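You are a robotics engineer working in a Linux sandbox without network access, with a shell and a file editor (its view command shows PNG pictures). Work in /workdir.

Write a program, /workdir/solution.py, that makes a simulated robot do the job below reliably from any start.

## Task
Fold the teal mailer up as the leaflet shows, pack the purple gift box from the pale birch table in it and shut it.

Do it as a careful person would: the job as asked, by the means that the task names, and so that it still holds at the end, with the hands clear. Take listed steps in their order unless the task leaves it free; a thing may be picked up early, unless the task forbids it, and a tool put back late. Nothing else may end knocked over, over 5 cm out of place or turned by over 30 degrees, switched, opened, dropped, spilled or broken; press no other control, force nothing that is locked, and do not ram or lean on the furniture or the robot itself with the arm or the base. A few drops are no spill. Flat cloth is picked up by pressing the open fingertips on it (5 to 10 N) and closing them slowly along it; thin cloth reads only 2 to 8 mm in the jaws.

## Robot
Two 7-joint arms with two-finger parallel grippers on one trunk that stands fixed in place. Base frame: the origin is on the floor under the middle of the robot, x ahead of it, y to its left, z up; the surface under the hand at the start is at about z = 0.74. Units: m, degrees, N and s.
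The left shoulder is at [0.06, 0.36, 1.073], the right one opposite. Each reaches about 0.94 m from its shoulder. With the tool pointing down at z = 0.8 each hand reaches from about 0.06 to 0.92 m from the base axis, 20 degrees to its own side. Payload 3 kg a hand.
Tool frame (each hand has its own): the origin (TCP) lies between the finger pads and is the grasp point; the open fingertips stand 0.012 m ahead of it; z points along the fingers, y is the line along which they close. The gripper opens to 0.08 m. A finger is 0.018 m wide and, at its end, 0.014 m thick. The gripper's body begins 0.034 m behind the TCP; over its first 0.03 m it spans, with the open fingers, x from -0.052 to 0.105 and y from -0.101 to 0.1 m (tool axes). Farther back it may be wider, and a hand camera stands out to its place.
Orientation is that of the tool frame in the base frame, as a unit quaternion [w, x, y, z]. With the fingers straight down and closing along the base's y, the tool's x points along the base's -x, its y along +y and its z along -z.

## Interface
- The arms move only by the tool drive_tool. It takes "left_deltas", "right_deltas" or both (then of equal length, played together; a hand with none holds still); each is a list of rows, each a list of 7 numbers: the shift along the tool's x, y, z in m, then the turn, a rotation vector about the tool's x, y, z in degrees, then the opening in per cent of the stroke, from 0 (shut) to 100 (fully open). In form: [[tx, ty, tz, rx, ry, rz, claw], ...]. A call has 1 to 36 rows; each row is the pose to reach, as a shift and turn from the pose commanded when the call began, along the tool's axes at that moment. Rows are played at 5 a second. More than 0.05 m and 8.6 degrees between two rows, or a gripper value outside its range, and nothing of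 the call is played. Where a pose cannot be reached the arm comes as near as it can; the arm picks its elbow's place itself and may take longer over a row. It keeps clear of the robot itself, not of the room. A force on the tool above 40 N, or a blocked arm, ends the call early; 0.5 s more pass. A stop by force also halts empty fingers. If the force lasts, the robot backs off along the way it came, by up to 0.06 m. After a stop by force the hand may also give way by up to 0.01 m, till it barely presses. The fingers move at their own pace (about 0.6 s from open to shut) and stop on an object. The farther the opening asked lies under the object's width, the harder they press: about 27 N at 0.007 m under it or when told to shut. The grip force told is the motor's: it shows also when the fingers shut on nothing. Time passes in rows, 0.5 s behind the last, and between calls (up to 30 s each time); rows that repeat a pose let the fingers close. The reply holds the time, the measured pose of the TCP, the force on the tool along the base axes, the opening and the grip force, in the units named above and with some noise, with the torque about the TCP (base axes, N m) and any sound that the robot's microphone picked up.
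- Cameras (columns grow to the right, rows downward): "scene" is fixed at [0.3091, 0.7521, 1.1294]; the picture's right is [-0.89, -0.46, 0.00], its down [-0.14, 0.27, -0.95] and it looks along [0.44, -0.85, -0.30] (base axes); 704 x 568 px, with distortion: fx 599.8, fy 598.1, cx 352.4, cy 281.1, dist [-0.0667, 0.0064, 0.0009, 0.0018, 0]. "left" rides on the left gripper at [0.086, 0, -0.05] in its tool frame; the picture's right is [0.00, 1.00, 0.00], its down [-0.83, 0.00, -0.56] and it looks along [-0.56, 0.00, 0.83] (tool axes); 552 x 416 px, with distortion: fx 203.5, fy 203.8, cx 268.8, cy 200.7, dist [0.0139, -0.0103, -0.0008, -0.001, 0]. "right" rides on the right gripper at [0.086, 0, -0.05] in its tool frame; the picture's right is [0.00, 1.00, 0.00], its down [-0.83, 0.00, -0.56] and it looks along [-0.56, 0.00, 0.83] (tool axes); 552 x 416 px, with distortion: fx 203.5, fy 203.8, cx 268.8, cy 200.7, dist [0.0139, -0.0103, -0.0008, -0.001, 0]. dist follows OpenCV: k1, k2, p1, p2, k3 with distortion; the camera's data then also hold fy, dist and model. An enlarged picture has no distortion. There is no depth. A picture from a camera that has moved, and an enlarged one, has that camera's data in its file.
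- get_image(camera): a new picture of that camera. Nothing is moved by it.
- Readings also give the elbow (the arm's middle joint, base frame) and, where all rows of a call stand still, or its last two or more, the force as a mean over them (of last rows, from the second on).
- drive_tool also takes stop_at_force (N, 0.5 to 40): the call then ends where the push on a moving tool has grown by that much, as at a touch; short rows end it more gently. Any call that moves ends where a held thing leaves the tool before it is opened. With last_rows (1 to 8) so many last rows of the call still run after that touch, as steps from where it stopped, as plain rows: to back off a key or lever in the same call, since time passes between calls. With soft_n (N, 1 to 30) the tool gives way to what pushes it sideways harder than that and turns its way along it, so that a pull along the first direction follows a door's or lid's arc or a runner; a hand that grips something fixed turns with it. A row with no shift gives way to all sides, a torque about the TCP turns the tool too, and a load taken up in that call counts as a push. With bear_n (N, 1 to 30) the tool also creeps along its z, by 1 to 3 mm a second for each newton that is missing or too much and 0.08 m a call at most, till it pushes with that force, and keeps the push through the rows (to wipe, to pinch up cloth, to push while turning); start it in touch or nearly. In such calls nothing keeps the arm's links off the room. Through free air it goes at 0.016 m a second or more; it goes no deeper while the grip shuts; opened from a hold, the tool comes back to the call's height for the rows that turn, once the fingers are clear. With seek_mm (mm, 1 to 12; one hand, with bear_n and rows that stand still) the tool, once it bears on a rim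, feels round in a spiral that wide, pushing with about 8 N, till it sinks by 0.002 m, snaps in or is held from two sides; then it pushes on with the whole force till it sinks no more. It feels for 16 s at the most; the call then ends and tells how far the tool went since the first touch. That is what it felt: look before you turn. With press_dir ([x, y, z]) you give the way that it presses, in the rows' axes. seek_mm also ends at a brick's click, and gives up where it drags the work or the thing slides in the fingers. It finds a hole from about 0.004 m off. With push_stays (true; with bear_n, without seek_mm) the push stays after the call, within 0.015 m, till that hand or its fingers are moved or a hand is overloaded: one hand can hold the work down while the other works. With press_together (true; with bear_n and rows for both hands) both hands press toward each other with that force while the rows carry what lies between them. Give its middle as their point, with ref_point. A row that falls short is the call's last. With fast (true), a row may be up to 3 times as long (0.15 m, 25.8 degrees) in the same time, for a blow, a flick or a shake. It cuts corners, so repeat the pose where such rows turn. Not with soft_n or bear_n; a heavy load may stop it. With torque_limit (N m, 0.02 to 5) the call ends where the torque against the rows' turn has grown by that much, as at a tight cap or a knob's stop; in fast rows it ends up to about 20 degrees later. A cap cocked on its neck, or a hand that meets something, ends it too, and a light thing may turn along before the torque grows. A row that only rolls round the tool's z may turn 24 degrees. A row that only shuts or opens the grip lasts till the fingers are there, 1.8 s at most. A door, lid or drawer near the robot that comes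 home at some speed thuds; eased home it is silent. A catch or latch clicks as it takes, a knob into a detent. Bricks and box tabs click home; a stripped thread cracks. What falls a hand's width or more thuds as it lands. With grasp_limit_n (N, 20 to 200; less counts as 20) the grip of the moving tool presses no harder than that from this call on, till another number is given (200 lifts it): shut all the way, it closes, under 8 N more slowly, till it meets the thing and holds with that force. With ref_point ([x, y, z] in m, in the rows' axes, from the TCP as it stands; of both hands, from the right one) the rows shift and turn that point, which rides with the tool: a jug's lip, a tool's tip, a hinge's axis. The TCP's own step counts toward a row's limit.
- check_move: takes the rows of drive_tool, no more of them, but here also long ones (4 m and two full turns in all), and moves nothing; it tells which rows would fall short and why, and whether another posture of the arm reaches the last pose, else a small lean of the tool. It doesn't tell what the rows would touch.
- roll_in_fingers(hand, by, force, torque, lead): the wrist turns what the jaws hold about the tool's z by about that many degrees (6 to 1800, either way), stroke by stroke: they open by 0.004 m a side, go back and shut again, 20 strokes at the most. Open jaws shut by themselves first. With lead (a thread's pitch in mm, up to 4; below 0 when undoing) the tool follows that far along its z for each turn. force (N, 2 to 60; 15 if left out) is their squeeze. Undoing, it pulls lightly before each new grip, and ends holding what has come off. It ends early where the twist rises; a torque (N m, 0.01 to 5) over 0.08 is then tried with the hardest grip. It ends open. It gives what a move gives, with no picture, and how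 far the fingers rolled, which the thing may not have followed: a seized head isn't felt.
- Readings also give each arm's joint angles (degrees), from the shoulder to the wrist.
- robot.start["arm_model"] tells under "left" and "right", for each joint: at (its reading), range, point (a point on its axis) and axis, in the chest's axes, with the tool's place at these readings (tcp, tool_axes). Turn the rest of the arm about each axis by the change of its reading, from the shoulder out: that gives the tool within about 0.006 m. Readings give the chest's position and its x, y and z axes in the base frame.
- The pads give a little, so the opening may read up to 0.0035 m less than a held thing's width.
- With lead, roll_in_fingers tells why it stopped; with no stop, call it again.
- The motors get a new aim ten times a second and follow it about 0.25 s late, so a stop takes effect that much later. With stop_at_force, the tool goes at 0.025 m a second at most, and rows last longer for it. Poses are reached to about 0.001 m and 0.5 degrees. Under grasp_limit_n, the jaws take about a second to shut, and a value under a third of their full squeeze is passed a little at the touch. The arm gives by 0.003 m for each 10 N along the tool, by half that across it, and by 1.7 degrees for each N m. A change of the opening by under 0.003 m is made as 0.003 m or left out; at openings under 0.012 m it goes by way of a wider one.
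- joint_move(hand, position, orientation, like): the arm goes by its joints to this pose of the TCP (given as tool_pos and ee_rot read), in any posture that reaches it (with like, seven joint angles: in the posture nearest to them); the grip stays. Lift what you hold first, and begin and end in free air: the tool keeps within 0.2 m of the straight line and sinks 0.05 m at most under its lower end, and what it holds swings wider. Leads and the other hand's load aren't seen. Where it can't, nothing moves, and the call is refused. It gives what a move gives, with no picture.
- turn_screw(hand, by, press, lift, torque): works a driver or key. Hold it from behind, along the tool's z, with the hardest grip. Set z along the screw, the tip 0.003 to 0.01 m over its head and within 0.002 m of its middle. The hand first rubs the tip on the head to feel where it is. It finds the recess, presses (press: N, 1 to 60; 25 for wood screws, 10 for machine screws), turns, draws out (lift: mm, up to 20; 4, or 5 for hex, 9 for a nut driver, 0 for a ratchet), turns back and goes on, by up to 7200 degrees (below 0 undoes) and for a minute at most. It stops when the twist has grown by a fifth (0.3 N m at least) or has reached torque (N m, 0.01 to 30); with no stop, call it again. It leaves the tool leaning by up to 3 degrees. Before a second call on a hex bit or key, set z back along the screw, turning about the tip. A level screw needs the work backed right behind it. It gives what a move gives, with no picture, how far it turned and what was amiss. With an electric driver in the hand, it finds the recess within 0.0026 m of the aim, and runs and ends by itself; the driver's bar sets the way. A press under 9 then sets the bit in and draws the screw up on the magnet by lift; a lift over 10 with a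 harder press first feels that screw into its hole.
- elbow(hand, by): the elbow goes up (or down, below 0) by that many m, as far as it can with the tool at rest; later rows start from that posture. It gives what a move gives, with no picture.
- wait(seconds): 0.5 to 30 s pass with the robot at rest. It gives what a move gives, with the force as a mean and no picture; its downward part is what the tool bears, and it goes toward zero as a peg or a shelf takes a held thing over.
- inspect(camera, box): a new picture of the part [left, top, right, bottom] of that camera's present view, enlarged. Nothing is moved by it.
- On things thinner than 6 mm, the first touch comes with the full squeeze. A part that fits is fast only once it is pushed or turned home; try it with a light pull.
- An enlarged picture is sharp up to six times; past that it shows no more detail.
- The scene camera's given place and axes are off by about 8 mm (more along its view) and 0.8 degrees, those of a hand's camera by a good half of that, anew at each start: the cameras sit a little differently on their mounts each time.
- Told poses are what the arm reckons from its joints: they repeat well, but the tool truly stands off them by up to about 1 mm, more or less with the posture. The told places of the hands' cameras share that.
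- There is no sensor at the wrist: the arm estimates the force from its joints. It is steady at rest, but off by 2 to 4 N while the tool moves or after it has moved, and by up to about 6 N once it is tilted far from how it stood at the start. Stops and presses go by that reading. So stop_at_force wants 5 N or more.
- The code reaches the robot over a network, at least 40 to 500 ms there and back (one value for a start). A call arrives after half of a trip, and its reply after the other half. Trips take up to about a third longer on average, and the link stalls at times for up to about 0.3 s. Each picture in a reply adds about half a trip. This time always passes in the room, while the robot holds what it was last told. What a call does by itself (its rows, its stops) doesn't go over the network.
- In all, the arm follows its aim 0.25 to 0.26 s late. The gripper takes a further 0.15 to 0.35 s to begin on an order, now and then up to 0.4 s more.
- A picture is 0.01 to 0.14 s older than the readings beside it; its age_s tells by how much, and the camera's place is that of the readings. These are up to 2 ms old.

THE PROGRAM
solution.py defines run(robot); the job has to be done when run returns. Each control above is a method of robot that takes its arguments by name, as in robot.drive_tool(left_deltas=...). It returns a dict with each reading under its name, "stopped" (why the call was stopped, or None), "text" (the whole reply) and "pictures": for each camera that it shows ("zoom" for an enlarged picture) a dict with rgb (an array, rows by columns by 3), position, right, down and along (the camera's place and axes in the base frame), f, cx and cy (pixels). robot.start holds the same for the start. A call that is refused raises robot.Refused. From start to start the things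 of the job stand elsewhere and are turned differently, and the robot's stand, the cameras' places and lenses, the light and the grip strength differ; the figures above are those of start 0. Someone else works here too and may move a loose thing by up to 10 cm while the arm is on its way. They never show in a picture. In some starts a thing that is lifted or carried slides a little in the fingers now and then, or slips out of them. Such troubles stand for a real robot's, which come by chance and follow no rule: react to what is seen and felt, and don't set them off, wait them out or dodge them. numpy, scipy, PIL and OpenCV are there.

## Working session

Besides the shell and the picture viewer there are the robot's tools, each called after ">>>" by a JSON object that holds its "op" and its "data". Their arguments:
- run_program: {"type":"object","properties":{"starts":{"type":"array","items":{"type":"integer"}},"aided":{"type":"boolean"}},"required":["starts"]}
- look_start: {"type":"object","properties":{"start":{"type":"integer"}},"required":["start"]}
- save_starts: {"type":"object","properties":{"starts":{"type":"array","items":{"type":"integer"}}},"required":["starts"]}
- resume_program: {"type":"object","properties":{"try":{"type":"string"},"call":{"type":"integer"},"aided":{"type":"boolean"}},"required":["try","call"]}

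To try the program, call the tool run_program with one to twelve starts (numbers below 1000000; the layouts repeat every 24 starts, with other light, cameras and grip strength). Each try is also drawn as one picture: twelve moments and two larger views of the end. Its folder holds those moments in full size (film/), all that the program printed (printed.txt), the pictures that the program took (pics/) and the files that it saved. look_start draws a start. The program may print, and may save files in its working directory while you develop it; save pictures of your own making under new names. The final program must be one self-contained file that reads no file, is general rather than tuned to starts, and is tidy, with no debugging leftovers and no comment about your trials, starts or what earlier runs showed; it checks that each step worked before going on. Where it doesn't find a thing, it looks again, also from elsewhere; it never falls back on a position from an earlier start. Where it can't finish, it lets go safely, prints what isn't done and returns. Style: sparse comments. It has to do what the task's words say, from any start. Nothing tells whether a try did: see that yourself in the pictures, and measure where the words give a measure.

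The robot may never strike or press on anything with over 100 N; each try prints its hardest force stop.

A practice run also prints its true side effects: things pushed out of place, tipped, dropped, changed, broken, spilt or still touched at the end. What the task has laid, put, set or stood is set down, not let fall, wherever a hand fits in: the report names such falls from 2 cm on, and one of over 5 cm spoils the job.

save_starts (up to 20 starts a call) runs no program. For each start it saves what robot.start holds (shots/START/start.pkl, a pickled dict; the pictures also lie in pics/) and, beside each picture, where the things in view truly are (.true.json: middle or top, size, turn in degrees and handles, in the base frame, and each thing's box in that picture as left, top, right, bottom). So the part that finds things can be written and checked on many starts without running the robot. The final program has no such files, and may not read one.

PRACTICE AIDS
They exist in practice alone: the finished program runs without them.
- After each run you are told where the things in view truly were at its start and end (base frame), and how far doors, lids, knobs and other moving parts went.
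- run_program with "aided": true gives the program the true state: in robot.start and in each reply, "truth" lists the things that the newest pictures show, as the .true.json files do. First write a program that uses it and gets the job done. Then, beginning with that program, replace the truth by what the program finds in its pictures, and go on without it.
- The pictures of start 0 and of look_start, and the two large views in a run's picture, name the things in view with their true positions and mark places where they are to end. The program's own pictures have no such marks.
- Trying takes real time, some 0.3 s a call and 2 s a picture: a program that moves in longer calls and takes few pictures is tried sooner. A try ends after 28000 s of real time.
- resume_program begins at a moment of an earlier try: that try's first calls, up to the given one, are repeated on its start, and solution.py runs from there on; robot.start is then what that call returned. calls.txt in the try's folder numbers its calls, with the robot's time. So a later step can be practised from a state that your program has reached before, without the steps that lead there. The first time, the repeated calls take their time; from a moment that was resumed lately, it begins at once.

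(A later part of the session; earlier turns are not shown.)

```bash
cd /workdir; ls; ls src dev; cat src/a_motion.py
```

```text
dev
mk.sh
pics
runs
shots
solution.py
src
start0
tmp
dev:
chk.py
e1.py
e10.py
e11.py
e12.py
e13.py
e14.py
e15.py
e16.py
e17.py
e18.py
e19.py
e2.py
e20.py
e21.py
e22.py
e23.py
e24.py
e25.py
e26.py
e27.py
e28.py
e29.py
e3.py
e30.py
e4.py
e5.py
e6.py
e7.py
e8.py
e9.py
geo.py
ikx.py
lib0.py
lib1.py
lib2.py
lib3.py
lib4.py
mont.py
ortho.py
selfc.py
selfc2.py

src:
a_motion.py
b_vision.py
"""Fold the teal mailer, pack the purple gift box in it and shut the lid.

The mailer's frame has its origin under the middle of the base, y towards the lid and z up.
A pose is (TCP position, tool axes, opening). Lengths are in metres, angles in degrees.
"""
import cv2
import numpy as np
from scipy.spatial.transform import Rotation

TABLE = 0.74
X, Y, Z = np.eye(3)
HANDS = {-1: "left", 1: "right"}
TIP, HALF_FINGER, FINGER = 0.012, 0.009, 0.0135
INNER_TIP = np.array([-HALF_FINGER, 0, TIP])
OUTER_TIP = np.array([HALF_FINGER, 0, TIP])
HEEL = np.array([-0.052, 0, -0.046])
ELBOW_OUT = [-83, 51, 98, 137, -57, 68, 50]
TRAVEL_Z = TABLE + 0.24
SET_TIME = 7


class Setback(Exception):
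    """A move did not go as planned; the step may be tried again."""


class Unfinished(Exception):
    """The job cannot be completed."""


def sin(angle):
    return np.sin(np.radians(angle))


def cos(angle):
    return np.cos(np.radians(angle))


def wrap(angle, period=360):
    return (angle + period / 2) % period - period / 2


def norm(vector):
    return float(np.linalg.norm(vector))


def vec(*parts):
    return np.array(parts, float)


def turn(vector):
    return Rotation.from_rotvec(np.radians(vector)).as_matrix()


def swing(first, second, angle):
    return first * cos(angle) + second * sin(angle)


def axes(fingers, camera_side):
    z = fingers / norm(fingers)
    x = camera_side - z * (camera_side @ z)
    x = x / norm(x)
    return np.column_stack([x, np.cross(z, x), z])


def leaning(side, angle):
    """Fingers down, with the wrist and the camera tipped towards the given side."""
    side = side / norm(side)
    return axes(-swing(Z, side, angle), side)


def touching(point, tool, part, opening=0.0):
    """The pose that puts a part of the hand at a point."""
    return point - tool @ part, tool, opening


def shifted(pose, by, opening=None):
    return pose[0] + by, pose[1], pose[2] if opening is None else opening


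class Frame:
    def __init__(self, x, y, yaw):
        self.origin, self.yaw, self.axes = vec(x, y, TABLE), yaw, turn(Z * yaw)

    def point(self, local):
        return self.origin + local @ self.axes.T

    def local(self, point):
        return (point - self.origin) @ self.axes

    def pose(self, local):
        return self.point(local[0]), self.axes @ local[1], local[2]

    def child(self, x, y, yaw):
        return Frame(*self.point(vec(x, y, 0))[:2], self.yaw + yaw)


class Arms:
    def __init__(self, robot):
        self.robot, self.reply = robot, robot.start
        self.aim = {hand: self.measured(hand) for hand in HANDS.values()}
        self.posture = {}

    def measured(self, hand):
        w, x, y, z = self.reply[hand + "_ee_rot"]
        return vec(*self.reply[hand + "_tool_pos"]), Rotation.from_quat([x, y, z, w]).as_matrix(), self.opening(hand)

    def opening(self, hand):
        return self.reply[hand + "_width"]

    def force(self, hand):
        return vec(*self.reply[hand + "_wrist_force"])

    def _rows(self, hand, way, step, twist):
        rows, (start, tool, _) = [], self.aim[hand]
        for end, end_tool, opening in way:
            spin = np.degrees(Rotation.from_matrix(tool.T @ end_tool).as_rotvec())
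            count = max(1, int(np.ceil(max(norm(end - start) / step, norm(spin) / twist) - 1e-6)))
            rows += [(start + (end - start) * t, tool @ turn(spin * t), opening) for t in np.arange(1, count + 1) / count]
            start, tool = end, end_tool
        return rows

    def _deltas(self, hand, rows):
        start, tool, _ = self.aim[hand]
        return [[*(tool.T @ (p - start)).tolist(), *np.degrees(Rotation.from_matrix(tool.T @ r).as_rotvec()).tolist(),
                 float(np.clip(opening / 0.0008, 0, 100))] for p, r, opening in rows]

    def move(self, ways, step=0.04, twist=8.0, **options):
        """Take each hand through its poses; tells whether a click was heard."""
        rows = {hand: self._rows(hand, way, step, twist) for hand, way in ways.items()}
        count, clicked = max(map(len, rows.values())), False
        for first in range(0, count, 36):
            part = {hand: (r + r[-1:] * (count - len(r)))[first:first + 36] for hand, r in rows.items()}
            self.reply = self.robot.drive_tool(**{hand + "_deltas": self._deltas(hand, r) for hand, r in part.items()}, **options)
            clicked |= "click" in self.reply["text"]
            if self.reply["stopped"] or "out of reach" in self.reply["text"]:
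                self.aim = {hand: self.measured(hand) for hand in self.aim}
                raise Setback(self.reply["stopped"] or "out of reach")
            self.aim.update({hand: r[-1] for hand, r in part.items()})
        return clicked

    def go(self, hand, *way, **options):
        return self.move({hand: way}, **options)

    def over_to(self, hand, pose):
        """The way to a pose by the travelling height, with a short stop at its end."""
        here = self.aim[hand]
        above = [shifted(p, Z * max(0, TRAVEL_Z - p[0][2])) for p in (here, pose)]
        return [*above, above[1], pose, pose]

    def grip(self, hand, opening, **options):
        self.go(hand, *[shifted(self.aim[hand], 0, opening)] * 6, **options)

    def pause(self, seconds):
        self.reply = self.robot.wait(seconds=seconds)

    def settle(self, hand, pose):
        """Reach a pose with the elbow out, so that the arms keep clear of each other."""
        x, y, z, w = Rotation.from_matrix(pose[1]).as_quat()
        self.reply = self.robot.joint_move(hand=hand, position=pose[0].tolist(), orientation=[w, x, y, z], like=ELBOW_OUT)
        self.aim[hand] = pose[0], pose[1], self.aim[hand][2]
        self.posture[hand] = vec(*self.reply[hand + "_joint angles"])

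    def retire(self, poses):
        self.move({hand: self.over_to(hand, pose)[:3] + [pose] for hand, pose in poses.items()})
        for hand, pose in poses.items():
            if hand not in self.posture or np.abs(self.reply[hand + "_joint angles"] - self.posture[hand]).max() > 15:
                self.settle(hand, pose)
```

```bash
cd /workdir; cat src/b_vision.py
```

```text
# The blank: each panel has its parent, a point and the direction of its crease, and its flat outline.
BASE_X, BASE_Y, WALL, CARD = 0.0857, 0.051, 0.0441, 0.002
LID_HINGE = vec(0, 0.0516, 0.0445)
LID_LENGTH, LID_X, WING, TUCK = 0.0995, 0.078, 0.035, 0.038
GIFT = vec(0.089, 0.051, 0.021)


def mirrored(half):
    return half + [(-x, y) for x, y in half[::-1] if x]


def strip(start, end, start_width, end_width):
    return [(start, -start_width), (end, -end_width), (end, end_width), (start, start_width)]


def blank_panels():
    ear = [(0.0835, 0.0945), (0.1055, 0.093), (0.131, 0.078), (0.131, 0.0577), (0.1267, 0.0537), (0.0835, 0.0537)]
    wing = [(0.078, 0.0965), (0.087, 0.1), (0.095, 0.107), (0.102, 0.117), (0.113, 0.138), (0.113, 0.177), (0.078, 0.189)]
    notch = [(0.011 * cos(a), -0.096 + 0.011 * sin(a)) for a in (0, 45, 90)]
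    corner = [(0.0488 + 0.024 * cos(a), 0.208 + 0.024 * sin(a)) for a in (0, 22.5, 45, 67.5, 90)]
    panels = {
        "base": (None, (0, 0), X, strip(-BASE_X, BASE_X, BASE_Y, BASE_Y)),
        "front": ("base", (0, -BASE_Y), -X, mirrored([(0.0845, -BASE_Y), (0.0845, -0.096)] + notch)),
        "back": ("base", (0, BASE_Y), X, mirrored([(0.0845, BASE_Y), (0.0845, 0.0945)])),
        "lid": ("back", (0, 0.0945), X, mirrored([(LID_X, 0.0945), (LID_X, 0.194)])),
        "tuck": ("lid", (0, 0.194), X, mirrored([(0.0728, 0.194)] + corner)),
    }
    for side, name in HANDS.items():
        for part, parent, crease, outline in (
            ("front ear", "front", 0.0835, [(x, -y) for x, y in ear]),
            ("back ear", "back", 0.0835, ear),
            ("wing", "lid", LID_X, wing),
            ("outer", "base", BASE_X, strip(BASE_X, 0.1298, 0.052, 0.052)),
            ("top", name + " outer", 0.1298, strip(0.1298, 0.1345, 0.05, 0.049)),
            ("inner", name + " top", 0.1345, strip(0.1345, 0.1776, 0.049, 0.046)),
        ):
            panels[f"{name} {part}"] = parent, (side * crease, 0), -side * Y, [(side * x, y) for x, y in outline]
    return {name: (parent, vec(*point, CARD / 2), axis, np.c_[outline, np.full(len(outline), CARD / 2)])
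            for name, (parent, point, axis, outline) in panels.items()}


PANELS = blank_panels()
CREASES = [name for name in PANELS if name != "base"]
PLACE = ["x", "y", "yaw"]
MOUNT = {hand: [f"{hand} camera {i}" for i in range(6)] for hand in HANDS.values()}


def frame_of(state):
    return Frame(*(state[key] for key in PLACE))


def rodrigues(vector):
    return cv2.Rodrigues(np.radians(vector))[0]


def mailer_faces(state):
    """Each panel's outline and its half thickness, as a vector along its normal."""
    frame = frame_of(state)
    placed, faces = {None: (frame.axes, frame.origin)}, []
    for name, (parent, point, axis, outline) in PANELS.items():
        spin, shift = placed[parent]
        fold = rodrigues(axis * state.get(name, 0.0))
        spin, shift = placed[name] = spin @ fold, shift + spin @ (point - fold @ point)
        faces.append((outline @ spin.T + shift, spin[:, 2] * CARD / 2))
    return faces


def gift_faces(state):
    foot = vec((-1, -1, 0), (1, -1, 0), (1, 1, 0), (-1, 1, 0)) * GIFT / 2
    low = frame_of(state).point(foot) + Z * state.get("lift", 0.0)
    high = low + Z * GIFT[2]
    return [(high, 0 * Z)] + [(np.array([low[i - 1], low[i], high[i], high[i - 1]]), 0 * Z) for i in range(4)]


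def tealness(rgb):
    red, green, blue = np.moveaxis(rgb, -1, 0)
    return (0.5 * (green + blue) - red) / (0.5 * (green + blue) + red + 16) - 0.06


def purpleness(rgb):
    red, green, blue = np.moveaxis(rgb, -1, 0)
    return (np.minimum(red, blue) - green) / (np.minimum(red, blue) + green + 16) - 0.03


def sample(image, pixels):
    pixels = np.float32(pixels)
    return cv2.remap(image, pixels[..., 0], pixels[..., 1], cv2.INTER_LINEAR, borderValue=[np.nan] * 3)


class View:
    """A hand camera's picture. A state may hold corrections to the camera's mount, in the tool's axes."""

    def __init__(self, picture, hand, tool):
        self.rgb = cv2.GaussianBlur(np.float32(picture["rgb"]), (0, 0), 0.7)
        self.hand, self.tool = hand, tool
        self.centre = vec(*picture["position"])
        self.axes = vec(picture["right"], picture["down"], picture["along"])
        self.focal = vec(picture["f"], picture.get("fy", picture["f"]))
        self.middle = vec(picture["cx"], picture["cy"])
        self.lens = picture.get("dist", np.zeros(5))
        self.size = vec(*self.rgb.shape[1::-1])

    def camera(self, state):
        error = vec(*(state.get(key, 0.0) for key in MOUNT[self.hand]))
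        return self.centre + self.tool @ error[:3], self.axes @ rodrigues(self.tool @ error[3:]).T

    def project(self, points, state):
        centre, looking = self.camera(state)
        seen = (points - centre) @ looking.T
        x, y = np.moveaxis(np.clip(seen[..., :2] / np.maximum(seen[..., 2:], 1e-3), -1.7, 1.7), -1, 0)
        k1, k2, p1, p2, k3 = self.lens
        r2 = np.minimum(x * x + y * y, 3)
        radial = 1 + r2 * (k1 + r2 * (k2 + r2 * k3))
        bent = np.stack([x * radial + 2 * p1 * x * y + p2 * (r2 + 2 * x * x),
                         y * radial + 2 * p2 * x * y + p1 * (r2 + 2 * y * y)], -1)
        return bent * self.focal + self.middle

    def outlines(self, faces, state):
        """The faces' corners on the side that the camera sees."""
        return [corners + half * np.sign(half @ (self.centre - corners[0])) for corners, half in faces]

    def paint(self, faces, state, scale=1.0):
        canvas = np.zeros(np.int32(self.size[::-1] * scale), np.uint8)
        outlines = self.outlines(faces, state)
        pixels = np.int32(((self.project(np.vstack(outlines), state) + 0.5) * scale - 0.5) * 16)
        for polygon in np.split(pixels, np.cumsum([len(o) for o in outlines[:-1]])):
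            cv2.fillPoly(canvas, [polygon], 1, shift=4)
        return canvas


class Tracker:
    """Fits the outline of a thing to the pixels of its colour in some views."""

    COARSE = 0.25

    def __init__(self, faces, colour, views):
        self.faces, self.views = faces, views
        self.scores = [np.float32(colour(view.rgb)) for view in views]
        self.masks = [cv2.resize(np.float32(score > 0), tuple(np.int32(view.size * self.COARSE)), interpolation=cv2.INTER_AREA)
                      for score, view in zip(self.scores, views)]

    def overlap(self, state):
        faces = self.faces(state)
        painted = [view.paint(faces, state, self.COARSE) for view in self.views]
        return sum(float((canvas * (2 * mask - 1)).sum()) for canvas, mask in zip(painted, self.masks))

    def search(self, state, steps):
        """Climb towards the best overlap, one value at a time, with shrinking steps."""
        best = self.overlap(state)
        for scale in (1, 1, 0.5, 0.25):
            for key, step in steps.items():
                for trial in [{**state, key: state[key] + step * scale * n} for n in (-1, 1, -2, 2)]:
                    score = self.overlap(trial)
                    if score > best + 1:
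                        best, state = score, trial
        return state

    def _edges(self, view, score, state, reach):
        """Points on the outline, with the way out of it and how far that way the colour ends."""
        faces = self.faces(state)
        outlines = view.outlines(faces, state)
        corners = np.vstack(outlines)
        pixels = view.project(corners, state)
        first, mixes, normals = 0, [], []
        for outline in outlines:
            index = first + np.arange(len(outline))
            first += len(outline)
            sense = np.sign(cv2.contourArea(np.float32(pixels[index]), True))
            for a, b in zip(index, np.roll(index, -1)):
                along = pixels[b] - pixels[a]
                count = int(norm(corners[b] - corners[a]) / 0.004) if norm(along) > 5 else 0
                for t in (np.arange(count) + 0.5) / max(count, 1):
                    mixes.append((a, b, t))
                    normals.append(sense * vec(along[1], -along[0]) / norm(along))
        (a, b, t), normals = np.array(mixes).T, np.array(normals)
        blend = np.zeros((len(t), len(corners)))
        blend[np.arange(len(t)), np.int32(a)], blend[np.arange(len(t)), np.int32(b)] = 1 - t, t
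        points = blend @ corners
        pixels = view.project(points, state)
        metre = view.focal[0] / np.maximum((points - view.centre) @ view.axes[2], 0.02)

        def across(image, offsets):
            return sample(image, pixels[:, None] + normals[:, None] * (offsets * metre[:, None])[..., None])

        canvas = np.float32(view.paint(faces, state))
        rim = (across(canvas, vec(0.0025, 0.004, 0.006)) < 0.5).all(1) & (across(canvas, vec(-0.002, -0.004)) > 0.5).all(1)
        offsets = np.linspace(-reach, reach, 41)
        values = across(score, offsets)
        inside, outside = values[:, :-1], values[:, 1:]
        with np.errstate(invalid="ignore", divide="ignore"):
            ends = np.where((inside > 0) & (outside <= 0), offsets[:-1] + inside / (inside - outside) * reach / 20, np.inf)
        gaps = ends[np.arange(len(ends)), np.abs(ends).argmin(1)]
        found = rim & np.isfinite(gaps)
        targets = pixels[found] + normals[found] * (gaps * metre)[found, None]
        return blend[found], normals[found] / metre[found, None], targets, gaps[rim]

    def refine(self, state, spreads):
        """Least squares on the outline; the spreads tell which values may change, and by about how much."""
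        keys, spread = list(spreads), vec(*spreads.values())
        change = np.zeros(len(keys))

        def changed(by):
            return {**state, **{key: state.get(key, 0.0) + value for key, value in zip(keys, by * spread)}}

        for reach in (0.012, 0.008, 0.005, 0.003, 0.003):
            edges = [self._edges(view, score, changed(change), reach) for view, score in zip(self.views, self.scores)]

            def misses(by):
                trial = changed(by)
                faces = self.faces(trial)
                return np.concatenate([
                    ((view.project(blend @ np.vstack(view.outlines(faces, trial)), trial) - targets) * normals).sum(1)
                    for view, (blend, normals, targets, _) in zip(self.views, edges)]) / 0.002

            miss = misses(change)
            slope = np.column_stack([(misses(change + 0.01 * unit) - miss) / 0.01 for unit in np.eye(len(keys))])
            step = np.zeros(len(keys))
            for _ in range(5):
                weight = 1 / (1 + ((miss + slope @ step) * 0.002 / (reach / 4)) ** 2)
                step = -np.linalg.solve(slope.T * weight @ slope + np.eye(len(keys)), slope.T * weight @ miss + change)
            change = change + step
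        return changed(change)

    def agreement(self, state):
        """The share of the outline that lies on a colour edge."""
        gaps = np.concatenate([self._edges(view, score, state, 0.003)[3] for view, score in zip(self.views, self.scores)])
        return float((np.abs(gaps) < 0.002).mean()) if len(gaps) > 20 else 0.0


class Plan:
    """The table as seen from straight above, put together from some views."""

    CELL = 0.002
    XS, YS = np.arange(0.3, 1.05, CELL), np.arange(-0.65, 0.75, CELL)

    def __init__(self, views, state, height=0.0):
        self.points = np.stack([*np.meshgrid(self.XS, self.YS, indexing="ij"), np.full((len(self.XS), len(self.YS)), TABLE + height)], -1)
        self.layers = np.array([sample(view.rgb, view.project(self.points, state)) for view in views])

    def share(self, test):
        """In which part of the views that show a place it passes a test."""
        with np.errstate(invalid="ignore"):
            return test(self.layers).sum(0) / np.maximum(np.isfinite(self.layers[..., 0]).sum(0), 1)

    def patches(self, mask, smallest):
        """The points of each connected patch, largest first."""
        count, labels, stats, _ = cv2.connectedComponentsWithStats(cv2.morphologyEx(np.uint8(mask), cv2.MORPH_CLOSE, np.ones((5, 5))))
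        areas = stats[:, cv2.CC_STAT_AREA] * self.CELL ** 2
        return [self.points[labels == i] for i in sorted(range(1, count), key=lambda i: -areas[i]) if areas[i] > smallest]

    def near_edge(self, behind):
        """A frame on the table's near edge, with x pointing onto the table."""
        red, green, blue = np.moveaxis(self.layers, -1, 0)
        birch = np.where(tealness(self.layers) < -0.04, 1.3 * green - blue, np.nan)
        columns = np.abs(self.YS - 0.05) < 0.35
        rise = (birch[:, 4:] - birch[:, :-4])[:, self.XS[2:-2] < behind][:, :, columns]
        rise = np.float32(np.nan_to_num(np.clip(rise, 0, 80)).mean(0))
        best = []
        for slope in np.arange(-0.15, 0.151, 0.005):
            rows = np.arange(len(rise))[:, None] + slope * self.YS[columns] / self.CELL
            score = np.nan_to_num(sample(rise, np.stack(np.broadcast_arrays(np.arange(rise.shape[1]), rows), -1))).mean(1)
            top = np.flatnonzero(score > 0.6 * score.max())
            top = top[np.abs(top - score.argmax()) < 4]
            best.append((score.max(), np.average(self.XS[2:][top], weights=score[top] + 1e-9), slope))
        strength, x, slope = max(best)
        return Frame(x, 0, -np.degrees(np.arctan(slope))) if strength > 10 else None

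    def room(self, edge):
        """A function that tells how far a point is from other things and from the table's far and side edges."""
        depth = edge.local(self.points)
        tint = self.layers / (self.layers.sum(-1, keepdims=True) + 1)
        near = (np.abs(depth[..., 0] - 0.1) < 0.08) & (np.abs(depth[..., 1]) < 0.3)
        birch = np.array([np.nanmedian(layer[near & (tealness(rgb) < -0.04)], 0) for layer, rgb in zip(tint, self.layers)])
        bare = self.share(lambda _: np.linalg.norm(tint - birch[:, None, None], axis=-1) < 0.028) > 0
        loose = self.share(lambda rgb: np.maximum(tealness(rgb), purpleness(rgb)) > 0) > 0
        clear = bare | (cv2.dilate(np.uint8(loose), np.ones((7, 7))) > 0) | (depth[..., 0] < 0.02)
        clear = cv2.morphologyEx(np.uint8(clear), cv2.MORPH_CLOSE, np.ones((7, 7)))
        distance = cv2.distanceTransform(clear, cv2.DIST_L2, 5) * self.CELL
        return lambda point: distance[np.abs(self.XS - point[0]).argmin(), np.abs(self.YS - point[1]).argmin()]
```

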